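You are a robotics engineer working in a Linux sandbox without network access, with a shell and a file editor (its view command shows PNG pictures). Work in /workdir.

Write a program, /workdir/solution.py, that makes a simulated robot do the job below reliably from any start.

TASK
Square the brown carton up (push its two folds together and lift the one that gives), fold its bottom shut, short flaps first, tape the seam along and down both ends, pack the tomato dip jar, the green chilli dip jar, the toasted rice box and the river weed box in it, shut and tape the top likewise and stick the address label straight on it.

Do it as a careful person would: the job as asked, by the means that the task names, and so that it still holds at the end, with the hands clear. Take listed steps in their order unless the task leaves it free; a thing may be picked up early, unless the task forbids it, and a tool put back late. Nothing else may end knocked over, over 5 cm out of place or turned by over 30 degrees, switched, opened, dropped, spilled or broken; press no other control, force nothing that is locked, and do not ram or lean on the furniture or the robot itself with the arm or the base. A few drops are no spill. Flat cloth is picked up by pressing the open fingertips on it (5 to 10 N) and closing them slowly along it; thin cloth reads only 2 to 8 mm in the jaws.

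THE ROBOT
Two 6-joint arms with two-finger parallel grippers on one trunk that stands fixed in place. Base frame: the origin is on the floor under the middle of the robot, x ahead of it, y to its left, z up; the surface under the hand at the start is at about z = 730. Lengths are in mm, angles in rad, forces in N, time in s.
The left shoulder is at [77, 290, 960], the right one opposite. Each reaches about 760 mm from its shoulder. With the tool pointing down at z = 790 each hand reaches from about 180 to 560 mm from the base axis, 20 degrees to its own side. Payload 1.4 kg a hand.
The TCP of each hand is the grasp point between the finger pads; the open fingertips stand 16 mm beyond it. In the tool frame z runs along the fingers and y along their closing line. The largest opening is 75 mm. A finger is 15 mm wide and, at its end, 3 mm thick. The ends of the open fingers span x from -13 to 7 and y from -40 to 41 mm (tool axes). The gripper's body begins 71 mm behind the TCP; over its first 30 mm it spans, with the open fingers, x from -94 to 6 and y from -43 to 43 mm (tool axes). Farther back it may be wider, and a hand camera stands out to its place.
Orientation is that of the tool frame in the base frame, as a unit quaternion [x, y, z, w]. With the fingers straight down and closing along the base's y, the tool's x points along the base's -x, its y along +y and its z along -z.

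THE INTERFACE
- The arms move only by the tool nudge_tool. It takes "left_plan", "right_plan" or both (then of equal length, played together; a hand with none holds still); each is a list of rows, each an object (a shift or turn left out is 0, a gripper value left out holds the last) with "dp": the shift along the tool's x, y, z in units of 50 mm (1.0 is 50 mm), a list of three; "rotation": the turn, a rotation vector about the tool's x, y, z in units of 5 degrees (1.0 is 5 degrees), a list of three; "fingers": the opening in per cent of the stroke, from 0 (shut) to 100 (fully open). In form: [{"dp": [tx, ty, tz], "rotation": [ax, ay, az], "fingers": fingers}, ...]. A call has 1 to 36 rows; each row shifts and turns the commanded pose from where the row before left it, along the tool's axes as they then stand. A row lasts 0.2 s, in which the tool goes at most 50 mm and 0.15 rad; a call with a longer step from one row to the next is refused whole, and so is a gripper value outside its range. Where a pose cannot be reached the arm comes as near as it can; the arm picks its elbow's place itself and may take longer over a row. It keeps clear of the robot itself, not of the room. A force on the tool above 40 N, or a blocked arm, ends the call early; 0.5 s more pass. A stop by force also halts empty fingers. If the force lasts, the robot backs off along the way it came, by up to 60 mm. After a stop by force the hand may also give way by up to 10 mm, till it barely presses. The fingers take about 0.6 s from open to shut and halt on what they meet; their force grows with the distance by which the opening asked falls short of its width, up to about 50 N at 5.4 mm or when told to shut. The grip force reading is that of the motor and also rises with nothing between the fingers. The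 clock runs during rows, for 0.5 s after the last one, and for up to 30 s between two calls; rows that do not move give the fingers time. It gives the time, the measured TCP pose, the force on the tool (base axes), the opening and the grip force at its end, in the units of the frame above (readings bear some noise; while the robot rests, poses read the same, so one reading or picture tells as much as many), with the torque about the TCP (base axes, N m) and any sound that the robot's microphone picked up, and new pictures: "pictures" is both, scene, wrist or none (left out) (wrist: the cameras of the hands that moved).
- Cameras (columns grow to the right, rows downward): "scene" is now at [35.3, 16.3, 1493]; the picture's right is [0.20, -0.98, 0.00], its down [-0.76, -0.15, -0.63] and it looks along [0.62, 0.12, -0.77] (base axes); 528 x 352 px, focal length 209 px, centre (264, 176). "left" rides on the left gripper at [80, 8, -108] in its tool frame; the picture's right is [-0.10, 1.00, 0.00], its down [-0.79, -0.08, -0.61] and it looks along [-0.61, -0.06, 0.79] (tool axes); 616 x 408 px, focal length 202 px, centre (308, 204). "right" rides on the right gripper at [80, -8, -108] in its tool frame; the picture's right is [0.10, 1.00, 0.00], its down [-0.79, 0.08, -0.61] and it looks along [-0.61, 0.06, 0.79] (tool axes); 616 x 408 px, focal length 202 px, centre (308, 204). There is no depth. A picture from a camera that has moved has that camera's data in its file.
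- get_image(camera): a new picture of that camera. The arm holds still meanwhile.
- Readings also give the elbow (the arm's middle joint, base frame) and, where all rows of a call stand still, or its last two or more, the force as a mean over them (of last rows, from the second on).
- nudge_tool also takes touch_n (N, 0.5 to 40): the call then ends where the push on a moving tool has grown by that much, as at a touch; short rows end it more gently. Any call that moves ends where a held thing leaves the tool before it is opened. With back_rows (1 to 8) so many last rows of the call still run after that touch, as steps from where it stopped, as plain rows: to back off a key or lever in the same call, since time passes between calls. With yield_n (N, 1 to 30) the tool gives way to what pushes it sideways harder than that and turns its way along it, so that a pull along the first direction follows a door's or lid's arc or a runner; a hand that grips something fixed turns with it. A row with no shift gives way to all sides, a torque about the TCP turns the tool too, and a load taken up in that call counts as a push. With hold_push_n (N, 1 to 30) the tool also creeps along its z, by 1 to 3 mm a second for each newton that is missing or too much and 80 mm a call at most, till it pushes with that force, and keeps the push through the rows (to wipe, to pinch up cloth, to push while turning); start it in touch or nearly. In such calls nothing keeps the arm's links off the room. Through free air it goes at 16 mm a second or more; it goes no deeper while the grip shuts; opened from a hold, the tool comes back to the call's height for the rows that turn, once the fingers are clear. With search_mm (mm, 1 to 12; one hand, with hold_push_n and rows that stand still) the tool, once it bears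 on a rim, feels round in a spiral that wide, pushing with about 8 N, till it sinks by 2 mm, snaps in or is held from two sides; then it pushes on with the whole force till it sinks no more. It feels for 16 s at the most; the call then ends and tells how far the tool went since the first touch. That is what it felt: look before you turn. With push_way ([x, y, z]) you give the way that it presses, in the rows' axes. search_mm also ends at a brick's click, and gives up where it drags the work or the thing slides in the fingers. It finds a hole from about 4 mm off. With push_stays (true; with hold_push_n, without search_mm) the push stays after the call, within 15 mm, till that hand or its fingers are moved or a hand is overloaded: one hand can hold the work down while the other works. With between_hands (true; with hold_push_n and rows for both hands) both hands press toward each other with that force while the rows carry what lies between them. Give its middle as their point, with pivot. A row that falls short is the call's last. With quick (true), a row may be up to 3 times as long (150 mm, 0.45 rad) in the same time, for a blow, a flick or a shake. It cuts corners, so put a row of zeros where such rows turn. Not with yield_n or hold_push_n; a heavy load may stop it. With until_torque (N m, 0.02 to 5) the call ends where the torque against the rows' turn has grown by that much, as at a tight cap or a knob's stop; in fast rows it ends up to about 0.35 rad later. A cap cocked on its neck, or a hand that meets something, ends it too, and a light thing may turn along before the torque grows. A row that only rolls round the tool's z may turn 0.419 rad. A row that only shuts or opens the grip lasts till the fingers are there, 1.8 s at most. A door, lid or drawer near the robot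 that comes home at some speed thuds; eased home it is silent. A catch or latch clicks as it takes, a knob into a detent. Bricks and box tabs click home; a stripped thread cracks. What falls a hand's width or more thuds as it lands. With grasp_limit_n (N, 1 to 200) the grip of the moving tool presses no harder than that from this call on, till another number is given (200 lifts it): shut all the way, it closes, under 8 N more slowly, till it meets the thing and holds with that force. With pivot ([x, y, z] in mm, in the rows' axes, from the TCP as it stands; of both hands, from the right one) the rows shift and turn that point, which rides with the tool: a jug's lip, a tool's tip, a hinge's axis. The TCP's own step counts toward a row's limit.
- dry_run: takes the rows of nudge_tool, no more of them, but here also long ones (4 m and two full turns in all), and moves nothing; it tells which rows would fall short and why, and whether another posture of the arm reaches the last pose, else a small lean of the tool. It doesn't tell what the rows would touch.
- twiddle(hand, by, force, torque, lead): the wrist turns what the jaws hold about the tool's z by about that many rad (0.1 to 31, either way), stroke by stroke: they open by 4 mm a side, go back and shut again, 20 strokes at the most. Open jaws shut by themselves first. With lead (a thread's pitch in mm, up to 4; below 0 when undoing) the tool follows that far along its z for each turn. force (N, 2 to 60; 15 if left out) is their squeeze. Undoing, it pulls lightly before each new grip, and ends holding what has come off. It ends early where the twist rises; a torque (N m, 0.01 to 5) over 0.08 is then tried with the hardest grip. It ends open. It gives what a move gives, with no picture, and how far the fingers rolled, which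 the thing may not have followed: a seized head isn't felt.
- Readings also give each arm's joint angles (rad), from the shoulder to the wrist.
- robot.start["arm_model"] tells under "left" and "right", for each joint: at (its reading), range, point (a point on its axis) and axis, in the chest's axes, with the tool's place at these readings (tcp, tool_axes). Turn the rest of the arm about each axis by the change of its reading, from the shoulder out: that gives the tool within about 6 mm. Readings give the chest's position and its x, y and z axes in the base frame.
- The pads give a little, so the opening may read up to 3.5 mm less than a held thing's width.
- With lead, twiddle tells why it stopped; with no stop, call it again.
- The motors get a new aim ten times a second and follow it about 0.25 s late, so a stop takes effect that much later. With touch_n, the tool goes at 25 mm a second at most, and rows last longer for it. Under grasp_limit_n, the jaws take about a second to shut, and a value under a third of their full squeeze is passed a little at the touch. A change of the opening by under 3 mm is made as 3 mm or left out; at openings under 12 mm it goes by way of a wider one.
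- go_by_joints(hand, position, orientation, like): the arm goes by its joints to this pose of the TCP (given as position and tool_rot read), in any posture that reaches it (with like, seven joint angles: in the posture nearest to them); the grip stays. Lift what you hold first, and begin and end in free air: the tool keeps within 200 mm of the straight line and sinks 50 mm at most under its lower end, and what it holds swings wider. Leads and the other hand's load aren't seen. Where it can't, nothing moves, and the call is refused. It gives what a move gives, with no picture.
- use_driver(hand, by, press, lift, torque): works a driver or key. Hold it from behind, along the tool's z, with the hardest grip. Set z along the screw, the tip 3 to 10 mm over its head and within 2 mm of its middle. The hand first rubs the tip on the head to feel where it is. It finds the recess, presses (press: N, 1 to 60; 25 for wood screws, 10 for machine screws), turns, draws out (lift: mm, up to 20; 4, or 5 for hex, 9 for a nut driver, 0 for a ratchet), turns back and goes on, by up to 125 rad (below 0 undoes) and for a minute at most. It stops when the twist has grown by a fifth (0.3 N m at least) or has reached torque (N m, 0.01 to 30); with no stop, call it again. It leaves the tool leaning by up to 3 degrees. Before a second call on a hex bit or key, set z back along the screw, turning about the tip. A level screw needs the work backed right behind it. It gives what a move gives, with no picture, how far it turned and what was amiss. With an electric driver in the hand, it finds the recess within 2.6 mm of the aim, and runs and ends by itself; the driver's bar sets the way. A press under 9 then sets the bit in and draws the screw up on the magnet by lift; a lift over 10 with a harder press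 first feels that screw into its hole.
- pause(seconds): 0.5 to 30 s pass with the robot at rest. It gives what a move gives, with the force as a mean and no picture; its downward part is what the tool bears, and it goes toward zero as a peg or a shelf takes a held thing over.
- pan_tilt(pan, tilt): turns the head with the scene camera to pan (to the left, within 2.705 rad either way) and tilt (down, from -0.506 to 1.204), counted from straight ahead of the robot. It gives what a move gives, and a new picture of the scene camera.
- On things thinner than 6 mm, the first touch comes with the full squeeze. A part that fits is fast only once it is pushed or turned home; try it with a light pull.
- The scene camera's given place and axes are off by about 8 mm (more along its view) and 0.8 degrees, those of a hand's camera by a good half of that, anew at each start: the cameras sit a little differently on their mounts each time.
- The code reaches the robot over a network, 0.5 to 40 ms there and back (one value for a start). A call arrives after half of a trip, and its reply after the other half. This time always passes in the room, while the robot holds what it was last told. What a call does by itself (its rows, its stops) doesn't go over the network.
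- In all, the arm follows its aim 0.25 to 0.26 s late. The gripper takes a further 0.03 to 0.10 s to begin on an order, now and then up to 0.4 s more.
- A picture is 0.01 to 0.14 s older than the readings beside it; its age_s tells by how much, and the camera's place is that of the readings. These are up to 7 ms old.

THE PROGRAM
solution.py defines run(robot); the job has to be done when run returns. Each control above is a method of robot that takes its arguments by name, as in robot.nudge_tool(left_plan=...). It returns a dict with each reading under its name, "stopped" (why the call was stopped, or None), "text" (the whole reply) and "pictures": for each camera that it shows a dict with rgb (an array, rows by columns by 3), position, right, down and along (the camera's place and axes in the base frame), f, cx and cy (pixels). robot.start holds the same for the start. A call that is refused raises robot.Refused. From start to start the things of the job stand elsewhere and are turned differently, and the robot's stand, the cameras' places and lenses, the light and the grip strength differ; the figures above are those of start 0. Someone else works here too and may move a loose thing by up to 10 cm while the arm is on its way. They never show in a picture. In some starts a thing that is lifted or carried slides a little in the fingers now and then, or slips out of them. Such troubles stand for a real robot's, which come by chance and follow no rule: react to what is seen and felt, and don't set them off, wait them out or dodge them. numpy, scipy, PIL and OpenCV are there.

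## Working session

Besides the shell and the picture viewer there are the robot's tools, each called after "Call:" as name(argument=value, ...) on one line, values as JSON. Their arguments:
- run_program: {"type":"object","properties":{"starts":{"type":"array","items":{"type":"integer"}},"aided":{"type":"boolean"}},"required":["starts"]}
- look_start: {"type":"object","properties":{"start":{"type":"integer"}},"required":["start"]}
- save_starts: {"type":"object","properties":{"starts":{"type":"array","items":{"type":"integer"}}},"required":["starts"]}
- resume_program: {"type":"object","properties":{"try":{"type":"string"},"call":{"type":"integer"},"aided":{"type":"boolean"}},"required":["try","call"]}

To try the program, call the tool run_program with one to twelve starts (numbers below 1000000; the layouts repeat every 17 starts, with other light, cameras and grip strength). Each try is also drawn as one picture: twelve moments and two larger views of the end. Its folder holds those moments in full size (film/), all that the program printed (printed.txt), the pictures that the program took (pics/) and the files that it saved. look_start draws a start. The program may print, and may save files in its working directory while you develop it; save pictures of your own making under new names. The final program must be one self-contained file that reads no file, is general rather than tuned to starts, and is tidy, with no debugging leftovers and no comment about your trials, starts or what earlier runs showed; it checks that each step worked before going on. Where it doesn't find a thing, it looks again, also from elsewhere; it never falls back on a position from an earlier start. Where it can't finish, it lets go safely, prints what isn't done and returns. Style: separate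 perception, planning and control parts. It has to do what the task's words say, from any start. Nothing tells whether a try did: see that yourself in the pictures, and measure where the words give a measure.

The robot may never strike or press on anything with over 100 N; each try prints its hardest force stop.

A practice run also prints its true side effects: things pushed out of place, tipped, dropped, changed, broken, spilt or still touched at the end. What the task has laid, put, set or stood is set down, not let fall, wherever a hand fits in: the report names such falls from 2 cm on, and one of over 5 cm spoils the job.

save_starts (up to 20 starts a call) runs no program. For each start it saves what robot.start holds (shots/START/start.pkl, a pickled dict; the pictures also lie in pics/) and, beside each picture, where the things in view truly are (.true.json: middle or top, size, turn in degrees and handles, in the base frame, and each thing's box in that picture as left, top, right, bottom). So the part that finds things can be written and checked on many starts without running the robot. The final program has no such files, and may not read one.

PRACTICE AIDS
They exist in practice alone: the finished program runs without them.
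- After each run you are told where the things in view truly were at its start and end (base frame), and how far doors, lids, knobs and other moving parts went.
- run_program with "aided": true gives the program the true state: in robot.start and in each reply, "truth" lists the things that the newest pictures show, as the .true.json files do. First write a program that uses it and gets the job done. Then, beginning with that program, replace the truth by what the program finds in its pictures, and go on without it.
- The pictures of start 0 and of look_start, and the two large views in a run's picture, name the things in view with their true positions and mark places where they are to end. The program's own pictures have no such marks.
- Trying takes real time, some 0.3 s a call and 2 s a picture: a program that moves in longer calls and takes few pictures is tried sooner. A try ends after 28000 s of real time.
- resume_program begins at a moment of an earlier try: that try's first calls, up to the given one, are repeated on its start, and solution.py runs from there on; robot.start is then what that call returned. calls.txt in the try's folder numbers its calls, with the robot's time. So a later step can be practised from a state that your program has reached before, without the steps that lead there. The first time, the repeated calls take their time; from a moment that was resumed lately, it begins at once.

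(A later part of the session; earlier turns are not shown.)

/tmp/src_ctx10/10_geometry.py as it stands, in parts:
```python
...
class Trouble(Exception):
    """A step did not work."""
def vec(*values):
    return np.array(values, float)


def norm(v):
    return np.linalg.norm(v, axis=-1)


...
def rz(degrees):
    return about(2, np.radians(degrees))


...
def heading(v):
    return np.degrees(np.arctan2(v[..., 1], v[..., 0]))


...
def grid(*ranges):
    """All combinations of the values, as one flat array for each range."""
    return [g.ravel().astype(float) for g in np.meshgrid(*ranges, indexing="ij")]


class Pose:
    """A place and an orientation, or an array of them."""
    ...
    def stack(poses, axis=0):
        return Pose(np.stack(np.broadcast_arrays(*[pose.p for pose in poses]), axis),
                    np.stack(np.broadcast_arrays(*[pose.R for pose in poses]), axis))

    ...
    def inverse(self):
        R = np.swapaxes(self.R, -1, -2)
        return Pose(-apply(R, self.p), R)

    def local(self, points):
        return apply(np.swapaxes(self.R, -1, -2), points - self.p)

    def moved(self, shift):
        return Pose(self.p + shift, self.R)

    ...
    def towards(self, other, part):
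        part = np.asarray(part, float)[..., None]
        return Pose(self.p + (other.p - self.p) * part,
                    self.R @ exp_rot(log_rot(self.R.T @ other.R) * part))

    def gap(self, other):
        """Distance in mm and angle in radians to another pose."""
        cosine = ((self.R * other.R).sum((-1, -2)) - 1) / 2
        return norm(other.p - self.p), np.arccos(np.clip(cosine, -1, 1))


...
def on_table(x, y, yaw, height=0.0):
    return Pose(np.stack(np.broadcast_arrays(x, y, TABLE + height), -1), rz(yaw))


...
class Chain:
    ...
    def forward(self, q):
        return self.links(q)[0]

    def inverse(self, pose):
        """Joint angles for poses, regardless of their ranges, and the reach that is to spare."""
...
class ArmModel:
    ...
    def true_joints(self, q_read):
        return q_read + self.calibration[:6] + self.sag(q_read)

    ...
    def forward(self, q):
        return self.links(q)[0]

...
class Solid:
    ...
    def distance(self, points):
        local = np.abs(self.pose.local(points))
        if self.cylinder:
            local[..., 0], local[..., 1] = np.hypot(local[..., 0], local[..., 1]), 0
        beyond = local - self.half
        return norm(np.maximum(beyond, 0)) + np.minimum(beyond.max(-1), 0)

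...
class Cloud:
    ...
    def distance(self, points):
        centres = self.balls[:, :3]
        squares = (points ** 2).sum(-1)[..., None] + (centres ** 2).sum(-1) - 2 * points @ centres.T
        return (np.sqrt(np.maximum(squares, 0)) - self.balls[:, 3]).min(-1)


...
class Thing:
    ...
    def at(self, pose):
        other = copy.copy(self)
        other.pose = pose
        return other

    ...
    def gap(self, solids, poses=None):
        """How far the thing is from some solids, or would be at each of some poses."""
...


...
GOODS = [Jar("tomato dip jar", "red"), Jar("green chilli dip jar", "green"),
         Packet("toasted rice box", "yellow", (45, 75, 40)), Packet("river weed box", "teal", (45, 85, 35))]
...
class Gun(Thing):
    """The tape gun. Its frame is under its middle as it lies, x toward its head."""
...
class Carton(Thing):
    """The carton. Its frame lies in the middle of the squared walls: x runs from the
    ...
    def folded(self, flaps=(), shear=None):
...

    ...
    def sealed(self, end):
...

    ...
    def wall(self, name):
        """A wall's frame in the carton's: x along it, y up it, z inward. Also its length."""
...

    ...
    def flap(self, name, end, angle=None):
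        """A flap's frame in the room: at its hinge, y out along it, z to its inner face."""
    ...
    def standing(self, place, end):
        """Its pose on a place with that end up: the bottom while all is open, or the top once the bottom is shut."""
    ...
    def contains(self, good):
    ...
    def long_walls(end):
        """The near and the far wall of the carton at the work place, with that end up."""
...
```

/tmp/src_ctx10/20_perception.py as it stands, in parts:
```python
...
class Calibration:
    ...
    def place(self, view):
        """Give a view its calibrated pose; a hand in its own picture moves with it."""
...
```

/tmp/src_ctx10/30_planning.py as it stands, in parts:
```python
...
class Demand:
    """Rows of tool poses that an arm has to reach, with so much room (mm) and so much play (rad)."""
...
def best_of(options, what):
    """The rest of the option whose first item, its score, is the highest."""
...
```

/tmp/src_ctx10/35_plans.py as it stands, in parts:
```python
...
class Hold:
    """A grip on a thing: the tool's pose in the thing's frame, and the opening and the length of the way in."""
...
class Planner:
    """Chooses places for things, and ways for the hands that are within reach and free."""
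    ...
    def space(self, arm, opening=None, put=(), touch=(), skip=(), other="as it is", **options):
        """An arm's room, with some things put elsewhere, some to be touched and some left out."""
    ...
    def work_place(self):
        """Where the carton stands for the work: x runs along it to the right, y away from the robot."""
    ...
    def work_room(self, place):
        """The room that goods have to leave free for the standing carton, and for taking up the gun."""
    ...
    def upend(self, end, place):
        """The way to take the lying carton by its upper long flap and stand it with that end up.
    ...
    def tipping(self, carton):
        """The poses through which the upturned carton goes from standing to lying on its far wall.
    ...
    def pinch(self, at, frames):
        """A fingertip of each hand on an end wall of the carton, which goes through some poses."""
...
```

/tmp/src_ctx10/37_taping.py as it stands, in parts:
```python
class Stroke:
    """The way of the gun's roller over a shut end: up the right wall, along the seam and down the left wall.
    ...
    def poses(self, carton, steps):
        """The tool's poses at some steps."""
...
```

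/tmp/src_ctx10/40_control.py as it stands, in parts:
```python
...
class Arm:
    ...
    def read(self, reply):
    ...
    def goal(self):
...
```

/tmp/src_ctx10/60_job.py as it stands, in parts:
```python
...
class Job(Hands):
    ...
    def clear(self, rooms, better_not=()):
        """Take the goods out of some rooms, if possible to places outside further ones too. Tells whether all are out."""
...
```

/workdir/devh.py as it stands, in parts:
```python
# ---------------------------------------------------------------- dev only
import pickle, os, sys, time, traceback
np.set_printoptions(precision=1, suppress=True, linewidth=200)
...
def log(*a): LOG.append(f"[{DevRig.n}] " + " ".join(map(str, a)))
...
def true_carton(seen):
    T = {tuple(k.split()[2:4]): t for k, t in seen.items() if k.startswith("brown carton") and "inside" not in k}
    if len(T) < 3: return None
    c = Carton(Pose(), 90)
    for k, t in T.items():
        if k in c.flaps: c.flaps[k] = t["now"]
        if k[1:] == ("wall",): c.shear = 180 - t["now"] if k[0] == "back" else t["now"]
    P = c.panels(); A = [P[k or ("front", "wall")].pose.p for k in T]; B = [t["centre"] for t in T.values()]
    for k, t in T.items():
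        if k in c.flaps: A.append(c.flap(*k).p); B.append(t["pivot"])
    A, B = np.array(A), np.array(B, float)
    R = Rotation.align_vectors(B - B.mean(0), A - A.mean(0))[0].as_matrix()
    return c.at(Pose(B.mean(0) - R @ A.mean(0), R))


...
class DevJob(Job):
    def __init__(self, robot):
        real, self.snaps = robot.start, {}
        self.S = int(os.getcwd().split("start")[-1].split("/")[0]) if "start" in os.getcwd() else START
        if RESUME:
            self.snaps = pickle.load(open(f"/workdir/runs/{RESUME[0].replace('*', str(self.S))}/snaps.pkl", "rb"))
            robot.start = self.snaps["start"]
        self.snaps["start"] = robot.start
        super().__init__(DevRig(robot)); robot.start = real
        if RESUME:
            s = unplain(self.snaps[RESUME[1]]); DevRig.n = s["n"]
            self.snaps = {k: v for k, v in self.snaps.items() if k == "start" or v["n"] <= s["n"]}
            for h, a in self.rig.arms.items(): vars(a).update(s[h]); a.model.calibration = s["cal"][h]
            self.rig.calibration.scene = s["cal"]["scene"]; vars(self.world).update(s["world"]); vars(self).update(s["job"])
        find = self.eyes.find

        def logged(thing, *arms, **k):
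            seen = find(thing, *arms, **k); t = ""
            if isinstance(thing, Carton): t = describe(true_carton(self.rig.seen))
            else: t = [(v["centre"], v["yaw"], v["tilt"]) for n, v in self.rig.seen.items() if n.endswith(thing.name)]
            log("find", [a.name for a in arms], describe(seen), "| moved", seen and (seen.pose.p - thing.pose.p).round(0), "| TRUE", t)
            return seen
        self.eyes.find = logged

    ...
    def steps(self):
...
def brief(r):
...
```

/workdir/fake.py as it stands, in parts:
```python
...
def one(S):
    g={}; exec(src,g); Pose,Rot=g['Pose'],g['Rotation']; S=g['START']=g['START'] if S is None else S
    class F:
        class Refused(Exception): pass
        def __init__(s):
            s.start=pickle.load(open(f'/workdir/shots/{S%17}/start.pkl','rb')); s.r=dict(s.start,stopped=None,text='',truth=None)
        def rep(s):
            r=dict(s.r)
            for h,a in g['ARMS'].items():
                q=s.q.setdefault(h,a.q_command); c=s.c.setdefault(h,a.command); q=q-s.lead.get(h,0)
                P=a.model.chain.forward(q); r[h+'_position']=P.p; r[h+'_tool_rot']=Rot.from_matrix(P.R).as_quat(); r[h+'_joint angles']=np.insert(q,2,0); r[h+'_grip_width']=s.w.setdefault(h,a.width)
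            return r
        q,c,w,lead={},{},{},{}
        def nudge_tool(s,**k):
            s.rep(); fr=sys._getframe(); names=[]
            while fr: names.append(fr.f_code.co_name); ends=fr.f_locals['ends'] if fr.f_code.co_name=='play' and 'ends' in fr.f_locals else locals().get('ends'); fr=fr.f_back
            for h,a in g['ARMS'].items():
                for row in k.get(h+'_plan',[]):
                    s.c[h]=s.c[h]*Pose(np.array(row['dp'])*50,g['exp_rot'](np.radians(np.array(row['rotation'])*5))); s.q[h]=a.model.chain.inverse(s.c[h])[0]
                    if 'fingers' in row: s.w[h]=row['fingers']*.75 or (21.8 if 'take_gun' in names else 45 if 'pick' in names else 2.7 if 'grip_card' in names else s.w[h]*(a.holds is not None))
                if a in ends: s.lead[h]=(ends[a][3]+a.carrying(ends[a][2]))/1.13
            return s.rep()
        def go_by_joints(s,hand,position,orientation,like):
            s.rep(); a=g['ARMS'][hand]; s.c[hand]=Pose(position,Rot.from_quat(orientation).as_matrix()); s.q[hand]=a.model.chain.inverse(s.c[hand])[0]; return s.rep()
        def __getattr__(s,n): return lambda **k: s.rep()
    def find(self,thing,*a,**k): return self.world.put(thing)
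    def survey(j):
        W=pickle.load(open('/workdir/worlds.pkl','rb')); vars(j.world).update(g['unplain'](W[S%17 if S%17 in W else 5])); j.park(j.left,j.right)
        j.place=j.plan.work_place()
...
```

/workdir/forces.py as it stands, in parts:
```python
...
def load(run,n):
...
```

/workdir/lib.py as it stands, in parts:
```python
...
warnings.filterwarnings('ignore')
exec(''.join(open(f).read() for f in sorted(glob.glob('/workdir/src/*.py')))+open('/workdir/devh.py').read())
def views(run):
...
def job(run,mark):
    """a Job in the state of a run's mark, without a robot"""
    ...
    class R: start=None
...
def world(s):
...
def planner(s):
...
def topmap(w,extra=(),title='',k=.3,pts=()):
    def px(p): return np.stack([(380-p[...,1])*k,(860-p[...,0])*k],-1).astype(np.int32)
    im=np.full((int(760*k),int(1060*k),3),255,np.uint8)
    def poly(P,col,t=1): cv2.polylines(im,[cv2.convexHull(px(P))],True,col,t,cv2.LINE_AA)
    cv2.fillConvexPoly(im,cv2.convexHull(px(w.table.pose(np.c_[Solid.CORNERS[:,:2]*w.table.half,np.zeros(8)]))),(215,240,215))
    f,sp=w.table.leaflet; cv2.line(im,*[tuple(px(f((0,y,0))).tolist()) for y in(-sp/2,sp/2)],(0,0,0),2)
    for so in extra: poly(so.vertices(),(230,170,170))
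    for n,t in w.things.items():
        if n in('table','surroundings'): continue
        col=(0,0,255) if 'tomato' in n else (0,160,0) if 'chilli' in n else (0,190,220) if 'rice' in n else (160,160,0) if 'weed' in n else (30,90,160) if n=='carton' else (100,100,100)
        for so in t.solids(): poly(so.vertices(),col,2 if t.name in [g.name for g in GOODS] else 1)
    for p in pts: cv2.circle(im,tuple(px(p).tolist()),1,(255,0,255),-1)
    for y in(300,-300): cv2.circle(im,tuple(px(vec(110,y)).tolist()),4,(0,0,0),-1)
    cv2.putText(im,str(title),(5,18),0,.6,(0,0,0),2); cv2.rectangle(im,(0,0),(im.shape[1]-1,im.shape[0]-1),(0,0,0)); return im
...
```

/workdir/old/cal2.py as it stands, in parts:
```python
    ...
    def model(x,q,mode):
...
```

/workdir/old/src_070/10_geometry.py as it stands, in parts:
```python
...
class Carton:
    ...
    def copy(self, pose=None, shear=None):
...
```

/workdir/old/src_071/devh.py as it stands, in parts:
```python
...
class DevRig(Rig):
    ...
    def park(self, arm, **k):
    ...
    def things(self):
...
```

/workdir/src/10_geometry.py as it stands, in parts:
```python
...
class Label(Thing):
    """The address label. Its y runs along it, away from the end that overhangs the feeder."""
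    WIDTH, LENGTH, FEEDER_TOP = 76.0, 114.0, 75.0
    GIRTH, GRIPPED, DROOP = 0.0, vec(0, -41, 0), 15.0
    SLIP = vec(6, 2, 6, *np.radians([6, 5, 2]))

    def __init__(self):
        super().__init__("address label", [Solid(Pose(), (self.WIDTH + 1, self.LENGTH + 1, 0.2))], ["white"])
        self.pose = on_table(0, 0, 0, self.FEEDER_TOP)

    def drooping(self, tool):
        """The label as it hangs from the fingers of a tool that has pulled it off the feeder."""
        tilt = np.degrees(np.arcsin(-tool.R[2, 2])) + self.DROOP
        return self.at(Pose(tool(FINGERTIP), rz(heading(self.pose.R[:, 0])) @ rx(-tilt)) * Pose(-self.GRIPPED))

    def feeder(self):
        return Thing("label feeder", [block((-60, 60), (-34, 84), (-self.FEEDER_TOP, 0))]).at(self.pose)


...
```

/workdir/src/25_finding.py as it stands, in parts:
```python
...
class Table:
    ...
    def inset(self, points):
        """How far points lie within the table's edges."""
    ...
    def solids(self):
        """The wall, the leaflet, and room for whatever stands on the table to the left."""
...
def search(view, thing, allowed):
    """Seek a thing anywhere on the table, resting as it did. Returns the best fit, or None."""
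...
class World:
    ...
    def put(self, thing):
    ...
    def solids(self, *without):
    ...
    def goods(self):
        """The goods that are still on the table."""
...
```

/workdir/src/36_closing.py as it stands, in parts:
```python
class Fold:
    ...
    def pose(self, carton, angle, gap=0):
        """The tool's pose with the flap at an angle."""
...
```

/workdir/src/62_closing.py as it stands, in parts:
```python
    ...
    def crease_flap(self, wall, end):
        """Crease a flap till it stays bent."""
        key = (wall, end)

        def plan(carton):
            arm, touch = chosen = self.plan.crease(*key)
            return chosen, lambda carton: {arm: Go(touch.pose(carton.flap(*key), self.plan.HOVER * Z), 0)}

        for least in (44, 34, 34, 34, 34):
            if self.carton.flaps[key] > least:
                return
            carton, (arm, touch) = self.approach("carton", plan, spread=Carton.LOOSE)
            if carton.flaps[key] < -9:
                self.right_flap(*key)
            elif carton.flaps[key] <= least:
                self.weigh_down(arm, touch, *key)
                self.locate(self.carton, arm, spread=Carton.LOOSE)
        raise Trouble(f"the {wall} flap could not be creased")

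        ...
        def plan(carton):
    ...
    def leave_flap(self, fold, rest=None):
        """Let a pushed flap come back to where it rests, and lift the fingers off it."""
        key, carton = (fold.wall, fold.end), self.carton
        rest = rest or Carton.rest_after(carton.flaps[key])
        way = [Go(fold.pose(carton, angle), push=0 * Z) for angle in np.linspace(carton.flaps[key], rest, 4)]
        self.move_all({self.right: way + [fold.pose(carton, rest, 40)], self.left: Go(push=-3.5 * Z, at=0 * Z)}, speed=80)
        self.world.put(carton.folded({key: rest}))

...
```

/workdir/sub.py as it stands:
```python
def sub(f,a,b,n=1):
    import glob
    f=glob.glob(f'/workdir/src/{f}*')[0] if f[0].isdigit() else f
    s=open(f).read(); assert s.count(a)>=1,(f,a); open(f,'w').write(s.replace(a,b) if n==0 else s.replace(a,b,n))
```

View /workdir/pics/a.png

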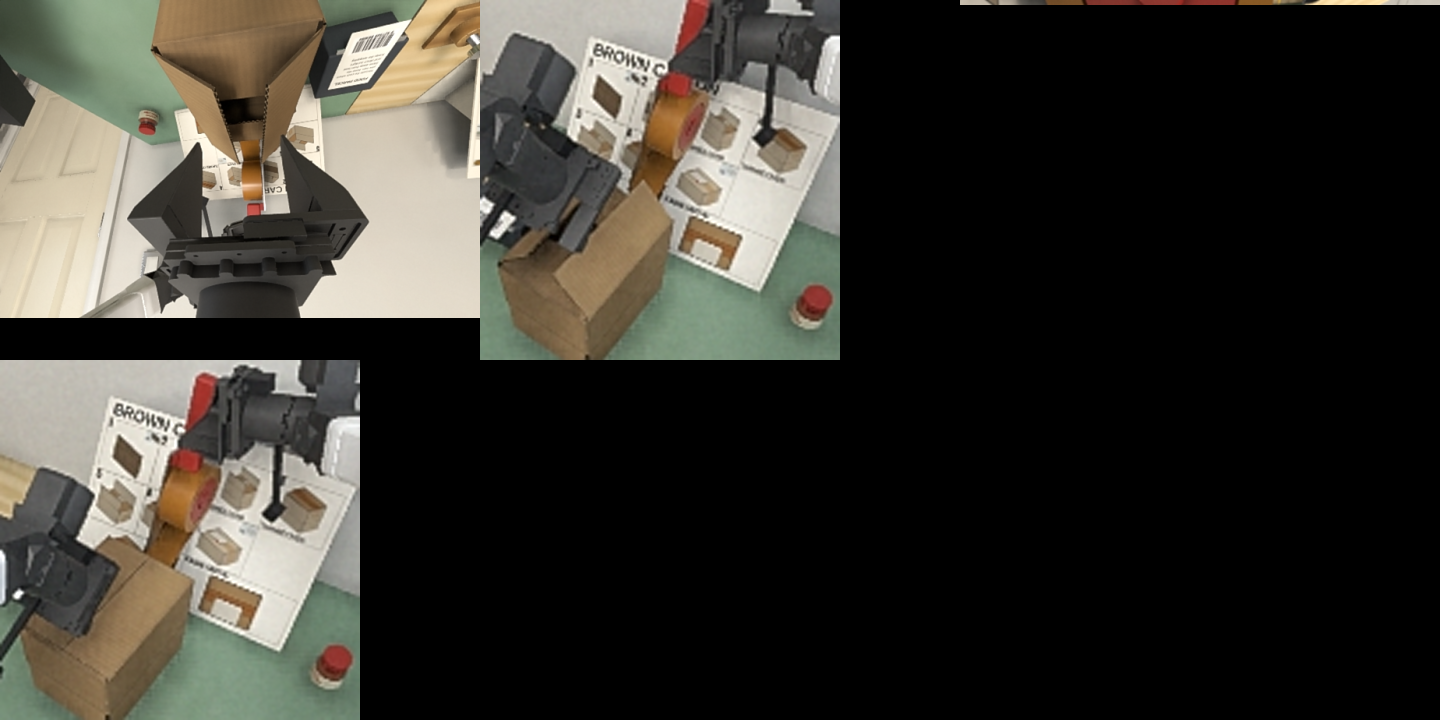

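```bash
cd /workdir && cat > /tmp/e.py <<'E'
from sub import sub
sub('35','''        """Where the carton stands for the work: x runs along it to the right, y away from the robot."""
        x, y, yaw = grid(range(470, 541, 5), range(-200, -99, 5), (-47, -50, -53, -56))
''','''        """Where the carton stands for the work: x runs along it to the right, y away from the robot.

        It leaves room for the carton as it is turned over, and for the tape gun at its right wall."""
        x, y, yaw = grid(range(420, 541, 5), range(-200, -69, 5), (-47, -50, -53, -56))
''')
sub('35','''        sweep = places(np.column_stack(grid((-118, 0, 118), (-90, 40, 125), (20,))))
''','''        sweep = places(np.column_stack([np.r_[axis, gun] for axis, gun in zip(grid((-118, 0, 118), (-90, 40, 125), (20,)),
                                                                              grid((272,), (-30, 30), (110,)))]))
''')
sub('37','''self.waiting = ((-165, -45, -8, 0, 0),)''','''self.waiting = ((-150, -45, -8, 0, 0),)''')
sub('37','''self.first = ((-145, -60,''','''self.first = ((-143, -60,''')
E
python /tmp/e.py; cat > /tmp/s.py <<'E'
from lib import *
def rep(P,s):
    pl=P.work_place(); c=Carton(Pose(),90); c=c.at(c.standing(pl,'top'))
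    st=Stroke('top',Hold(P.right,Pose(),55,70),66); g=Gun()
    fixed=P.world['surroundings'].solids()
    print(s,c.pose.p.round(0),round(heading(c.pose.R[:,0])),g.gap(fixed,Pose.stack(st.poses(c,st.waiting+st.first[:2]))).round(0),end=' | ')
for s in range(17): rep(planner(s),s)
print()
rep(job('123_start36','survey').plan,36)
print()
j=job('123_start45','square'); P=j.plan; c0=j.carton
import lib
bo=lib.best_of; got=[]
def spy(o,w): got[:]=o; return bo(o,w)
lib.best_of=spy
for dx in (0,15,30):
  row=[]
  for dy in (0,-15,-30,-60,-100):
    j.world.put(c0.at(c0.pose.moved(vec(dx,dy,0))))
    try: r=P.upend('bottom',j.place); row.append(f'{max(g[0] for g in got):.2f}{r[1].arm.name[0]}')
    except Trouble: row.append('  -  ')
  print(dx,*row)
print(j.place.p,[ (g.name,g.pose.p.round()) for g in j.world.goods()])
E
python - < /tmp/s.py
```

```text
0 [ 485. -130.  780.] -50 [59. 56. 69.] | 1 [ 485. -130.  780.] -50 [123. 121. 134.] | 2 [ 505. -175.  780.] -50 [-55. -55. -52.] | 3 [ 485. -130.  780.] -50 [120. 117. 130.] | 4 [ 500. -130.  780.] -50 [113. 111. 124.] | 5 [ 490. -130.  780.] -50 [156. 154. 167.] | 6 [ 495. -130.  780.] -50 [169. 166. 179.] | 7 [ 485. -130.  780.] -50 [112. 110. 123.] | 8 [ 485. -130.  780.] -50 [130. 127. 140.] | 9 [ 485. -130.  780.] -50 [109. 107. 120.] | 10 [ 480. -130.  780.] -50 [42. 39. 53.] | 11 [ 485. -130.  780.] -50 [101.  99. 112.] | 12 [ 485. -130.  780.] -50 [114. 112. 125.] | 13 [ 510. -130.  780.] -50 [148. 145. 158.] | 14 [ 485. -130.  780.] -50 [127. 124. 137.] | 15 [ 485. -130.  780.] -50 [51. 49. 62.] | 16 [ 485. -130.  780.] -50 [59. 56. 69.] | 
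36 [ 495. -155.  780.] -50 [-54. -55. -53.] | 
0   -     -   0.15l 0.89l 1.28l
15 -0.55r   -   0.24l 0.98l 1.36l
30 0.27r   -   0.36l 1.10l 1.36l
[ 485. -130.  730.] [('tomato dip jar', array([346., 166., 730.])), ('green chilli dip jar', array([ 488., -520.,  730.])), ('toasted rice box', array([ 356., -372.,  730.])), ('river weed box', array([563., 165., 730.]))]
```

```bash
cd /workdir && cat > /tmp/e.py <<'E'
from sub import sub
sub('35','''grid((272,), (-30, 30), (110,)))]))''','''grid((180, 225, 272), (-30, 30), (110,)))]))''')
sub('35','''        cost += 2 * np.maximum(0, 20 - distance(fixed, sweep).min(1))''','''        cost += 3 * np.maximum(0, 20 - distance(fixed, sweep).min(1))''')
E
python /tmp/e.py; cat > /tmp/s.py <<'E'
from lib import *
def rep(P,s):
    pl=P.work_place(); c=Carton(Pose(),90); c=c.at(c.standing(pl,'top'))
    st=Stroke('top',Hold(P.right,Pose(),55,70),66); g=Gun()
    fixed=P.world['surroundings'].solids()
    print(s,c.pose.p.round(0),round(heading(c.pose.R[:,0])),g.gap(fixed,Pose.stack(st.poses(c,st.waiting+st.first[:2]))).round(0),end=' | ')
for s in (0,2,10,15,16): rep(planner(s),s)
rep(job('123_start36','survey').plan,36)
print()
j=job('123_start45','square'); P=j.plan; c0=j.carton
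import lib
bo=lib.best_of; got=[]
def spy(o,w): got[:]=o; return bo(o,w)
lib.best_of=spy
for g in GOODS: j.world.things.pop(g.name)
for yaw in (0,-15,15):
 print('yaw',yaw-90)
 for dx in (-15,0,20,50,90):
  row=[]
  for dy in (30,0,-30,-60,-100,-160,-220):
    j.world.put(c0.at(Pose(c0.pose.p+vec(dx,dy,0),rz(yaw)@c0.pose.R)))
    try: r=P.upend('bottom',j.place); row.append(f'{max(g[0] for g in got):5.2f}{r[1].arm.name[0]}')
    except Trouble: row.append('   -  ')
  print(f'{dx:4d}',*row)
E
time python - < /tmp/s.py
```

```text
0 [ 485. -130.  780.] -50 [59. 56. 69.] | 2 [450. -75. 780.] -50 [27. 26. 46.] | 10 [ 475. -130.  780.] -50 [46. 44. 57.] | 15 [ 485. -130.  780.] -50 [51. 49. 62.] | 16 [ 485. -130.  780.] -50 [59. 56. 69.] | 36 [ 485. -130.  780.] -50 [-51. -51. -31.] | 
yaw -90
 -15  0.70r    -      -    0.87l  1.25l  1.67l  1.67l
   0  0.79r    -    0.15l  0.89l  1.28l  1.67l  1.67l
  20  0.94r -0.52r  0.28l  1.02l  1.36l  1.71l  1.75l
  50  0.99r  0.50r  0.55l  1.25l  1.38l  1.77l  1.77l
  90  1.13r  0.95r  1.06l  1.34l  1.67l  1.80l  1.82l
yaw -105
 -15  1.13r  1.13r  1.04r  0.50r  0.14l  1.31l  1.69l
   0  1.27r  1.22r  1.08r  0.57r  0.27l  1.36l  1.77l
  20  1.32r  1.22r  1.08r  0.69r  0.54l  1.55l  1.77l
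  50  1.32r  1.23r  1.10r  0.95r  1.11l  1.67l  1.82l
  90  1.33r  1.31r  1.48l  1.48l  1.66l  1.82l  1.82l
yaw -75
 -15  0.73l  0.88l  1.24l  1.24l  1.41l  1.41l  1.41l
   0  0.74l  1.25l  1.36l  1.59l  1.67l  1.67l  1.67l
  20  0.81l  1.25l  1.36l  1.59l  1.71l  1.71l  1.71l
  50  0.95l  1.29l  1.40l  1.64l  1.77l  1.77l  1.77l
  90  1.25l  1.36l  1.55l  1.77l  1.77l  1.77l  1.77l
real	0m35.386s
user	0m35.425s
sys	0m0.072s
```

```bash
cd /workdir && cat > /tmp/s.py <<'E'
from lib import *
j=job('123_start36','survey'); P=j.plan; T=j.world.table
print(T.pose.p,T.half,heading(T.pose.R[:,0]),T.pose.local(T.leaflet[0].p))
for x,y in ((485,-130),(450,-95),(440,-85),(430,-75),(450,-65),(420,-100)):
    pl=on_table(x,y,-50)
    foot = pl(np.column_stack(grid((-108, 0, 108), (-78, 78), (20,))))
    c=Carton(Pose(),90); c=c.at(c.standing(pl,'top'))
    st=Stroke('top',Hold(P.right,Pose(),55,70),66); g=Gun()
    fixed = P.world.solids("table", "carton", *[good.name for good in GOODS])
    print(x,y,T.inset(foot).min().round(),g.gap(P.world['surroundings'].solids(),Pose.stack(st.poses(c,st.waiting+st.first[:2]))).round(0),distance(fixed,pl(np.column_stack(grid((180, 225, 272), (-30, 30), (110,))))).round(),distance(fixed,pl(np.column_stack(grid((-118, 0, 118), (-90, 40, 125), (20,))))).round())
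E
python - < /tmp/s.py
```

```text
[ 452. -216.  730.] [319.6 396. ] -45.0 [121.6  60.8   0. ]
485 -130 168.0 [-51. -51. -31.] [ 30.  26. -10. -15. -12.  -7.] [213. 165. 120. 166. 112.  27.  51.  41.  34.]
450 -95 118.0 [-6. -7. 13.] [ 75.  70.  35.  30.  -7. -12.] [237. 206. 163. 184. 127.  61.  98.  87.  37.]
440 -85 104.0 [ 6.  6. 26.] [88. 83. 47. 43.  5.  1.] [245. 217. 176. 187. 135.  74. 112. 101.  37.]
430 -75 90.0 [19. 19. 39.] [100.  96.  60.  55.  18.  13.] [253. 228. 190. 190. 144.  88. 126. 115.  37.]
450 -65 97.0 [13. 12. 33.] [94. 89. 54. 49. 12.  7.] [266. 212. 180. 209. 123.  77. 119. 100.  15.]
420 -100 101.0 [ 9.  9. 29.] [91. 86. 50. 46.  8.  4.] [227. 234. 186. 163. 158.  89. 116. 105.  61.]
```

```bash
cd /workdir && cat > /tmp/e.py <<'E'
from sub import sub
sub('35','''        sweep = places(np.column_stack([np.r_[axis, gun] for axis, gun in zip(grid((-118, 0, 118), (-90, 40, 125), (20,)),
                                                                              grid((180, 225, 272), (-30, 30), (110,)))]))
''','''        sweep = places(np.column_stack(grid((-118, 0, 118), (-90, 40, 125), (20,))))
        gun = places(np.column_stack(grid((180, 210, 240, 270), (-30, 30), (110,))))
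''')
sub('35','''        cost += 3 * np.maximum(0, 20 - distance(fixed, sweep).min(1))''','''        cost += 2 * np.maximum(0, 20 - distance(fixed, sweep).min(1)) + np.maximum(0, 20 - distance(fixed, gun)).sum(1)''')
sub('35','''    def upend(self, end, place):
''','''    def upend(self, carton, end, place):
''')
sub('35','''        carton, options = self.world["carton"], []
        wall = max(''','''        options = []
        wall = max(''')
sub('35','''Demand(self.space(arm, 70, other=None), [entry''','''Demand(self.space(arm, 70, put=[carton], other=None), [entry''')
sub('35','''        It is the wall, the hold in the flap's frame, the flap's bend at the start, and the goal."""''',
'''        It is the wall, the hold in the flap's frame, the flap's bend at the start, and the goal; or None."""''')
sub('35','''        return best_of(options, "stand the carton up")
''','''        return best_of(options, "stand the carton up") if options else None

    def upending_place(self, end, place):
        """The nearest free pose for the lying carton from which it can be stood up."""
        carton, others = self.world["carton"], self.world.solids("table", "carton")
        dx, dy, turn = grid((0, 30), (-80, -50, 0, 50), (-15, 0, 15))
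        goals = Pose(carton.pose.p + np.column_stack([dx, dy, 0 * dx]), rz(turn) @ carton.pose.R)
        balls = carton.balls(carton.pose)
        gap = (distance(others, goals[:, None](balls[:, :3])) - balls[:, 3]).min(1)
        for i in np.argsort(np.hypot(dx, dy) + 4 * np.abs(turn) + 20 * np.maximum(0, 8 - gap))[1:]:
            if self.upend(carton.at(goals[i]), end, place):
                return goals[i]
        raise Trouble("no way was found to stand the carton up")
''')
sub('60','''                self.clear(self.plan.work_room(self.place)[:1], self.plan.work_room(self.place))
                self.upend(end)
''','''                self.clear(self.plan.work_room(self.place)[:1], self.plan.work_room(self.place))
                if self.plan.upend(self.carton, end, self.place):
                    self.upend(end)
                else:
                    self.slide_carton(0 * X, self.plan.upending_place(end, self.place))
''')
sub('60','''            wall, hold, bend, _ = chosen = self.plan.upend(end, self.place)
''','''            chosen = self.plan.upend(carton, end, self.place)
            if not chosen:
                raise Trouble("no way was found to stand the carton up")
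            wall, hold, bend, _ = chosen
''')
sub('60','''                self.lead_pinched(20 * Carton.ENDS[end] * Y, lambda carton: carton.pose.towards(goal, np.linspace(0, 1, 3)))
''','''                self.slide_carton(20 * Carton.ENDS[end] * Y, goal)
''')
sub('60','''    def lead_pinched(self, at, way, hanging=()):''','''    def slide_carton(self, at, goal):
        self.lead_pinched(at, lambda carton: carton.pose.towards(goal, np.linspace(0, 1, 3)))

    def lead_pinched(self, at, way, hanging=()):''')
E
python /tmp/e.py; cat > /tmp/s.py <<'E'
from lib import *
for s in (2,10,15): print(s,planner(s).work_place().p)
print(job('123_start36','survey').plan.work_place().p)
j=job('123_start45','square'); P=j.plan; c=j.carton
t=time.time(); g=P.upending_place('bottom',j.place); print(time.time()-t,c.pose.p,g.p,heading(g.R[:,0]))
print(brief(P.pinch(0*X,c.pose.towards(g,np.linspace(0,1,3)))))
E
python - < /tmp/s.py; sed -n '/^class Carton/,$p' src/10_geometry.py | sed -n '14,140p' | grep -A14 -E "def (variants|contains|floor|standing|solids)" | cut -c1-160
```

```text
2 [455. -80. 730.]
10 [ 480. -130.  730.]
15 [ 485. -130.  730.]
[435. -70. 730.]
0.2814474105834961 [422.2 -15.1 810. ] [452.2 -15.1 810. ] -90.30165646826015
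Touch([108.5   0.    0. ] z[ 25.  95. -21.] x[-78.  32.  54.]) Touch([-108.5    0.     0. ] z[ 15. -94. -29.] x[-96. -21.  16.])
    def standing(self, place, end):
        """Its pose on a place with that end up: the bottom while all is open, or the top once the bottom is shut."""
        height = self.HINGE["front"] + self.FLAP + 0.5 if end == "bottom" else self.HALF[1]
        return place * Pose(height * Z, rx(90 * self.ENDS[end]))

    def seam(self, end):
        """The frame on the middle of the shut upper end: x runs along the seam to the left, z up."""
        return Pose(self.pose((0, self.ENDS[end] * self.HALF[1], 0)), axes(Z, -self.pose.R[:, 0]))

    def floor(self):
        """The frame on the middle of the upright carton's floor: x runs along it to the right, z up."""
        return on_table(*self.pose.p[:2], heading(self.pose.R[:, 0]), 2 * self.CARD)

    def contains(self, good):
        return bool((np.abs(self.floor().local(good.pose.p)[:2]) < self.HALF[::2] - 10).all())

    def relaxed(self):
        """The carton after the flaps that no tape holds have sprung back."""
        return self.folded({(wall, end): min(angle, 85 if wall in ("left", "right") else 48)
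                            for (wall, end), angle in self.flaps.items() if end not in self.taped})

    def variants(self):
        """The states in which trouble may have left the carton, the likeliest first."""
        if max(self.flaps[wall, "top"] for wall in self.HINGE) > 30:
            return [self.relaxed(), self]
        place = on_table(*self.pose.p[:2], heading(self.pose.R[:, 0]))
        ends = [self.HALF[1] if self.flaps["front", end] > 45 else 123.5 for end in self.ENDS]
        rolled = [self.relaxed().folded(shear=88).at(place * Pose(height * Z, rx(angle)))
                  for angle, height in ((0, self.HALF[2]), (90, ends[0]), (180, self.HALF[2]), (-90, ends[1]))]
        sheared = [self.folded(shear=shear) for shear in (self.FLAT, 20, 40, 65) if self.pose.R[2, 2] > 0.9 and not self.taped]
        return [self.relaxed(), self, *sheared, *sorted(rolled, key=lambda other: self.pose.gap(other.pose)[1])]

    @staticmethod
    def long_walls(end):
        """The near and the far wall of the carton at the work place, with that end up."""
        return ("front", "back")[::-Carton.ENDS[end]]
```

```bash
cd /workdir && cat > /tmp/e.py <<'E'
from sub import sub
sub('35','''grid((0, 30), (-80, -50, 0, 50), (-15, 0, 15))''','''grid((20,), (-110, -70, 0, 50), (-15, 0, 15))''')
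sub('35','''        for i in np.argsort(np.hypot(dx, dy) + 4 * np.abs(turn) + 20 * np.maximum(0, 8 - gap))[1:]:
            if self.upend(carton.at(goals[i]), end, place):''','''        for i in np.argsort(np.abs(dy) + 4 * np.abs(turn) + 20 * np.maximum(0, 8 - gap)):
            if (dy[i] or turn[i]) and self.upend(carton.at(goals[i]), end, place):''')
E
python /tmp/e.py; cat > fuzz.py <<'E'
"""fuzz.py first last [p]: the kinematic stand-in with random worlds, calibrations, drifts and moves; logs in /tmp/fz"""
import pickle,os,numpy as np,sys,io,contextlib,time,glob
a0,a1=int(sys.argv[1]),int(sys.argv[2]); HARD=float(sys.argv[3]) if len(sys.argv)>3 else 1
D=f'/tmp/fz/w{os.getpid()}'; os.makedirs(D,exist_ok=True)
txt=''.join(open(f).read() for f in sorted(glob.glob('/workdir/src/*.py')))+open('/workdir/devh.py').read(); open(D+'/s.py','w').write(txt); os.chdir(D)
src=compile(txt,D+'/s.py','exec')
if not os.path.exists('/tmp/fz/pool.pkl'):
    cals,worlds=[],list(pickle.load(open('/workdir/worlds.pkl','rb')).items())
    for r in sorted(glob.glob('/workdir/runs/1[12][0-9]_start*/snaps.pkl')):
        s=pickle.load(open(r,'rb')).get('survey')
        if s and r>'/workdir/runs/119': cals.append(s['cal'])
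        if s and r>'/workdir/runs/123': worlds.append((int(r.split('start')[1].split('/')[0])%17,s['world']))
    pickle.dump((cals,worlds),open('/tmp/fz/pool.pkl','wb'))
cals,worlds=pickle.load(open('/tmp/fz/pool.pkl','rb'))
fake=open('/workdir/fake.py').read(); Fsrc=fake[fake.index('    class F:'):fake.index('    def find(')]
def one(seed):
    rnd=np.random.default_rng(seed); S,W=worlds[seed%len(worlds)]; cal=cals[rnd.integers(len(cals))]
    g={}; exec(src,g); Pose,Rot,rz,log=g['Pose'],g['Rotation'],g['rz'],g['log']; g['START']=S
    ns=dict(g=g,S=S,Pose=Pose,Rot=Rot,pickle=pickle,np=np,sys=sys); exec('if 1:\n'+Fsrc,ns); F=ns['F']
    st=dict(noise=np.zeros(4),moves=int(rnd.random()<.5*HARD),low=[])
    def shifted(t,d): return t.at(Pose(t.pose.p+d[:3],rz(d[3])@t.pose.R))
    def find(self,thing,*a,**k):
        w=self.world; C=isinstance(thing,g['Carton'])
        if C:
            n=rnd.normal(size=4)*(2,2,1.5,.6); thing=shifted(thing,n-st['noise']*(1,1,st.get('z')==round(thing.pose.p[2],3),1)); st['noise']=n; st['z']=round(thing.pose.p[2],3)
            if not a or rnd.random()<.3:
                if rnd.random()<.3 and not any(x.busy for x in g['ARMS'].values()): thing=shifted(thing,HARD*rnd.normal(size=4)*(5,5,0,1.5))
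        elif thing.name!='address label' and not w['carton'].contains(thing): thing=shifted(thing,rnd.normal(size=4)*(2,2,0,2))
        if st['moves'] and thing.name!='address label' and a and rnd.random()<.06 and not any(x.busy for x in g['ARMS'].values()) and (C or not w['carton'].contains(thing)) and sys._getframe(3).f_code.co_name=='approach':
            for _ in range(30):
                d=rnd.normal(size=2); t=shifted(thing,np.r_[d/np.linalg.norm(d)*rnd.uniform(30,100),0,0]); b=t.balls(Pose())
                if (g['distance'](w.solids('table',t.name),b[:,:3])-b[:,3]).min()>3 and w.table.inset(b[:,:3]).min()>(-30 if C else 5):
                    log('MOVED',t.name,t.pose.p-thing.pose.p); thing=t; st['moves']-=1; break
        return w.put(thing)
    def survey(j):
        vars(j.world).update(g['unplain'](W))
        for h,a in j.rig.arms.items(): a.model.calibration=cal[h].copy(); a.q_goal=a.model.true_joints(a.q_command)
        j.park(j.left,j.right); j.place=j.plan.work_place()
    play=g['Rig'].play
    def checked(self,steps,o):
        for a,rows in steps.items():
            q=np.array([r[0] for r in rows]); m=a.model.inverse(a.model.forward(q))[1]
            if m.min()<0.0 and np.ptp(q,axis=0).max()>.01:
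                names=[f.name for f in __import__('traceback').extract_stack()]; names=[n for n in names[names.index('logged')+1:] if n not in('play','checked','move','move_all','bear')] if 'logged' in names else ['?']
                log('TIGHT',a.name,round(m.min(),2),*names); st['low'].append(f'{a.name[0]}:{"/".join(names[-2:])}:{m.min():.2f}')
        return play(self,steps,o)
    g['Rig'].play=checked
    E=g['Eyes']; E.find=find; E.check_grip=lambda *a:True; E.taped_share=lambda *a:1; E.fit=lambda self,v,t,*a:type('F',(),dict(thing=t)); g['Job'].survey=survey; E.refresh=lambda *a:0; E.find_among=lambda self,G:self.world.put(G[0]); g['TRIES']=4; g['FAKE']=True
    o=io.StringIO(); t=time.time()
    with contextlib.redirect_stdout(o): g['run'](F())
    L=open('log.txt').read().split('\n'); os.replace('log.txt',f'/tmp/fz/log{seed}.txt'); os.replace('snaps.pkl',f'/tmp/fz/snaps{seed}.pkl')
    low={}
    for x in st['low']: k,v=x.rsplit(':',1); low[k]=min(low.get(k,0),float(v))
    print(seed,f'L{S} {time.time()-t:.0f}s','OK' if any('undone []' in l for l in L) else 'FAIL',*[l[l.index('MOVED'):][:40] for l in L if 'MOVED' in l],*dict.fromkeys(l[l.index('!!'):].replace('Trouble','')[:170] for l in L if '!!' in l),*[f'{k}{v}' for k,v in low.items() if v<-.02],flush=True)
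for s in range(a0,a1): one(s)
E
mkdir -p /tmp/fz; export OMP_NUM_THREADS=1 OPENBLAS_NUM_THREADS=1; timeout 200 python fuzz.py 2 3; (nohup python fuzz.py 3 29 > /tmp/fz/a.txt 2>&1 &) ; sleep 1; grep -h "find" runs/12[23]_start*/log.txt | python -c "
import sys,re
for l in sys.stdin:
    m=re.search(r'moved \[([^\]]*)\]',l)
    if m and max(abs(float(x)) for x in m.group(1).split()[:2])>24: print(l[:l.index('|')][:60],m.group(1))
" | head -40
```

```text
2 L2 74s FAIL MOVED carton [11.1 31.   0. ] !! fold2 ('no way was found to turn a long flap down') fold_flaps:3061 fold_short_flaps:3069 take_flap:3157 approach:2627 plan:3154 wrapped:3638 flap_turn:1920 choose:135
[86] find [] tomato [686. 146. 730.] yaw 0  269. -89.  -0.
[304] find ['right'] carton [ 509. -105.  853.] yaw -120 Y[  24. 25. -1.
[206] find ['right'] carton [522. -97. 855.] yaw -121 Y[   0 37. 33.  2.
[207] find ['right'] carton [512. -96. 855.] yaw -120 Y[   1 27. 34.  2.
```

```bash
cd /workdir && cat > /tmp/m.py <<'E'
import lib,sys
from lib import *
bo=lib.best_of; got=[]
def spy(o,w): got.append(max([x[0] for x in o],default=-9)); return bo(o,w)
lib.best_of=spy
def sc(f,*a):
    got.clear()
    try: r=f(*a); return min(got),r
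    except Trouble: return -9,None
def scores(j,x,y,yaw):
    P=j.plan; L,R=j.left,j.right; out={}
    for end in ('bottom','top'):
        c=Carton(Pose(),90); c=c.at(c.standing(on_table(x,y,yaw),end)); near,far=Carton.long_walls(end)
        if end=='top': c=c.sealed('bottom')
        for a in (L,R): a.holds=a.held=None; a.q_goal=a.model.inverse(Planner.PARKS[a.name])[0]
        j.world.put(c); e=end[0]
        if end=='top':
            out['pack']=min(sc(P.packing_grips,g)[0] for g in GOODS)
            out['tip']=0
        out['cl'+e]=sc(P.crease,'left',end)[0]; c=j.world.put(c.folded({('left',end):52}))
        out['cr'+e]=sc(P.crease,'right',end)[0]; c=j.world.put(c.folded({('right',end):50}))
        out['ft'+e],h=sc(P.flap_turn,far,end)
        if h:
            L.holds=(c,h); L.q_goal=L.model.inverse(c.flap(far,end)*h.pose)[0]; L.width=3; L.fingers=0
            out['fr'+e]=sc(P.fold,'right',end,146,(52,44))[0]; c=j.world.put(c.folded({('right',end):85}))
            out['fl'+e]=sc(P.fold,'left',end,97,(-30,-38))[0]
        else: out['fr'+e]=out['fl'+e]=-9
        L.holds=None; L.q_goal=L.model.inverse(Planner.PARKS['left'])[0]
        c=j.world.put(c.folded({('left',end):80,('right',end):85,(far,end):35}))
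        out['cF'+e]=sc(P.crease,far,end)[0]; c=j.world.put(c.folded({(far,end):48}))
        out['cN'+e]=sc(P.crease,near,end)[0]; c=j.world.put(c.folded({(near,end):48}))
        out['st'+e],st=sc(P.stroke,end)
        if st:
            g=Gun(); R.held=g.balls(st.hold.pose); R.holds=(g,st.hold)
            out['sh'+e]=sc(P.shutting,st)[0]; out['sd'+e]=sc(P.steadying,st)[0]
        else: out['sh'+e]=out['sd'+e]=-9
        if end=='bottom':
            R.holds=R.held=None; c=j.world.put(c.sealed(end)); out['tipb']=sc(P.pinch,Planner.PINCH_AT,P.tipping(c))[0]
    out.pop('tip')
    return out
E
cat > /tmp/s.py <<'E'
exec(open('/tmp/m.py').read())
j=job('123_start36','survey')
for n in [g.name for g in GOODS]+['tape gun']: j.world.things.pop(n)
first=1
for x,y,yaw in ((485,-130,-50),(435,-70,-50),(455,-80,-50),(420,-95,-50),(445,-55,-50),(460,-50,-50),(435,-70,-44),(435,-70,-56),(400,-110,-50)):
    o=scores(j,x,y,yaw)
    if first: print(' '*13,*[f'{k:>4}' for k in o]); first=0
    print(f'{x} {y:4d} {yaw}',' ',*[f'{v:4.1f}' if v>-9 else '   X' for v in o.values()])
E
time python - < /tmp/s.py
```

```text
               clb  crb  ftb  frb  flb  cFb  cNb  stb  shb  sdb tipb pack  clt  crt  ftt  frt  flt  cFt  cNt  stt  sht  sdt
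485 -130 -50    0.9  0.6  0.7  0.8  0.8  0.8  0.8  1.4  1.0 -0.1 -0.3 -0.1  0.9  0.9  0.6  0.8  0.7  0.8  0.8  1.1  1.0 -0.1
435  -70 -50    0.9  0.6    X    X    X  0.9  0.8  0.8  1.0 -0.3  0.8 -0.1  0.9  0.9    X    X    X  0.9  0.9    X    X    X
455  -80 -50    0.9  0.7  0.1  0.8  0.8  0.8  0.9  1.2  1.0 -0.0  0.8 -0.1  0.9  0.9    X    X    X  0.9  0.9  0.4  1.0  0.1
420  -95 -50    0.9  0.7 -0.1  0.8  0.9  0.8  0.8  0.4  1.0 -0.2  0.8 -0.1  0.9  0.9    X    X    X  0.9  0.8    X    X    X
445  -55 -50    0.8  0.7    X    X    X  0.9  0.9  1.2  1.0 -0.2  0.8 -0.1  0.9  0.9    X    X    X  0.9  0.9    X    X    X
460  -50 -50    0.7  0.7 -0.4  0.8  0.9  0.9  0.9  1.3  1.0 -0.2  0.8 -0.1  0.9  0.9    X    X    X  0.9  0.9  0.6  1.0 -0.1
435  -70 -44    0.9  0.7 -0.2  0.8  0.6  0.8  0.8  0.3  1.0  0.4  0.8 -0.1  0.9  0.9    X    X    X  0.9  0.8    X    X    X
435  -70 -56    0.8  0.8    X    X    X  0.9  0.8  1.2  1.0 -0.2  0.9 -0.1  0.9  0.9    X    X    X  0.9  0.9  0.3  1.1 -0.0
400 -110 -50    0.9  0.9 -0.1  0.8  0.9  0.8  0.8    X    X    X  0.8 -0.1  0.9  0.9    X    X    X  0.9  0.8    X    X    X
real	0m29.438s
user	0m25.075s
sys	0m3.392s
```

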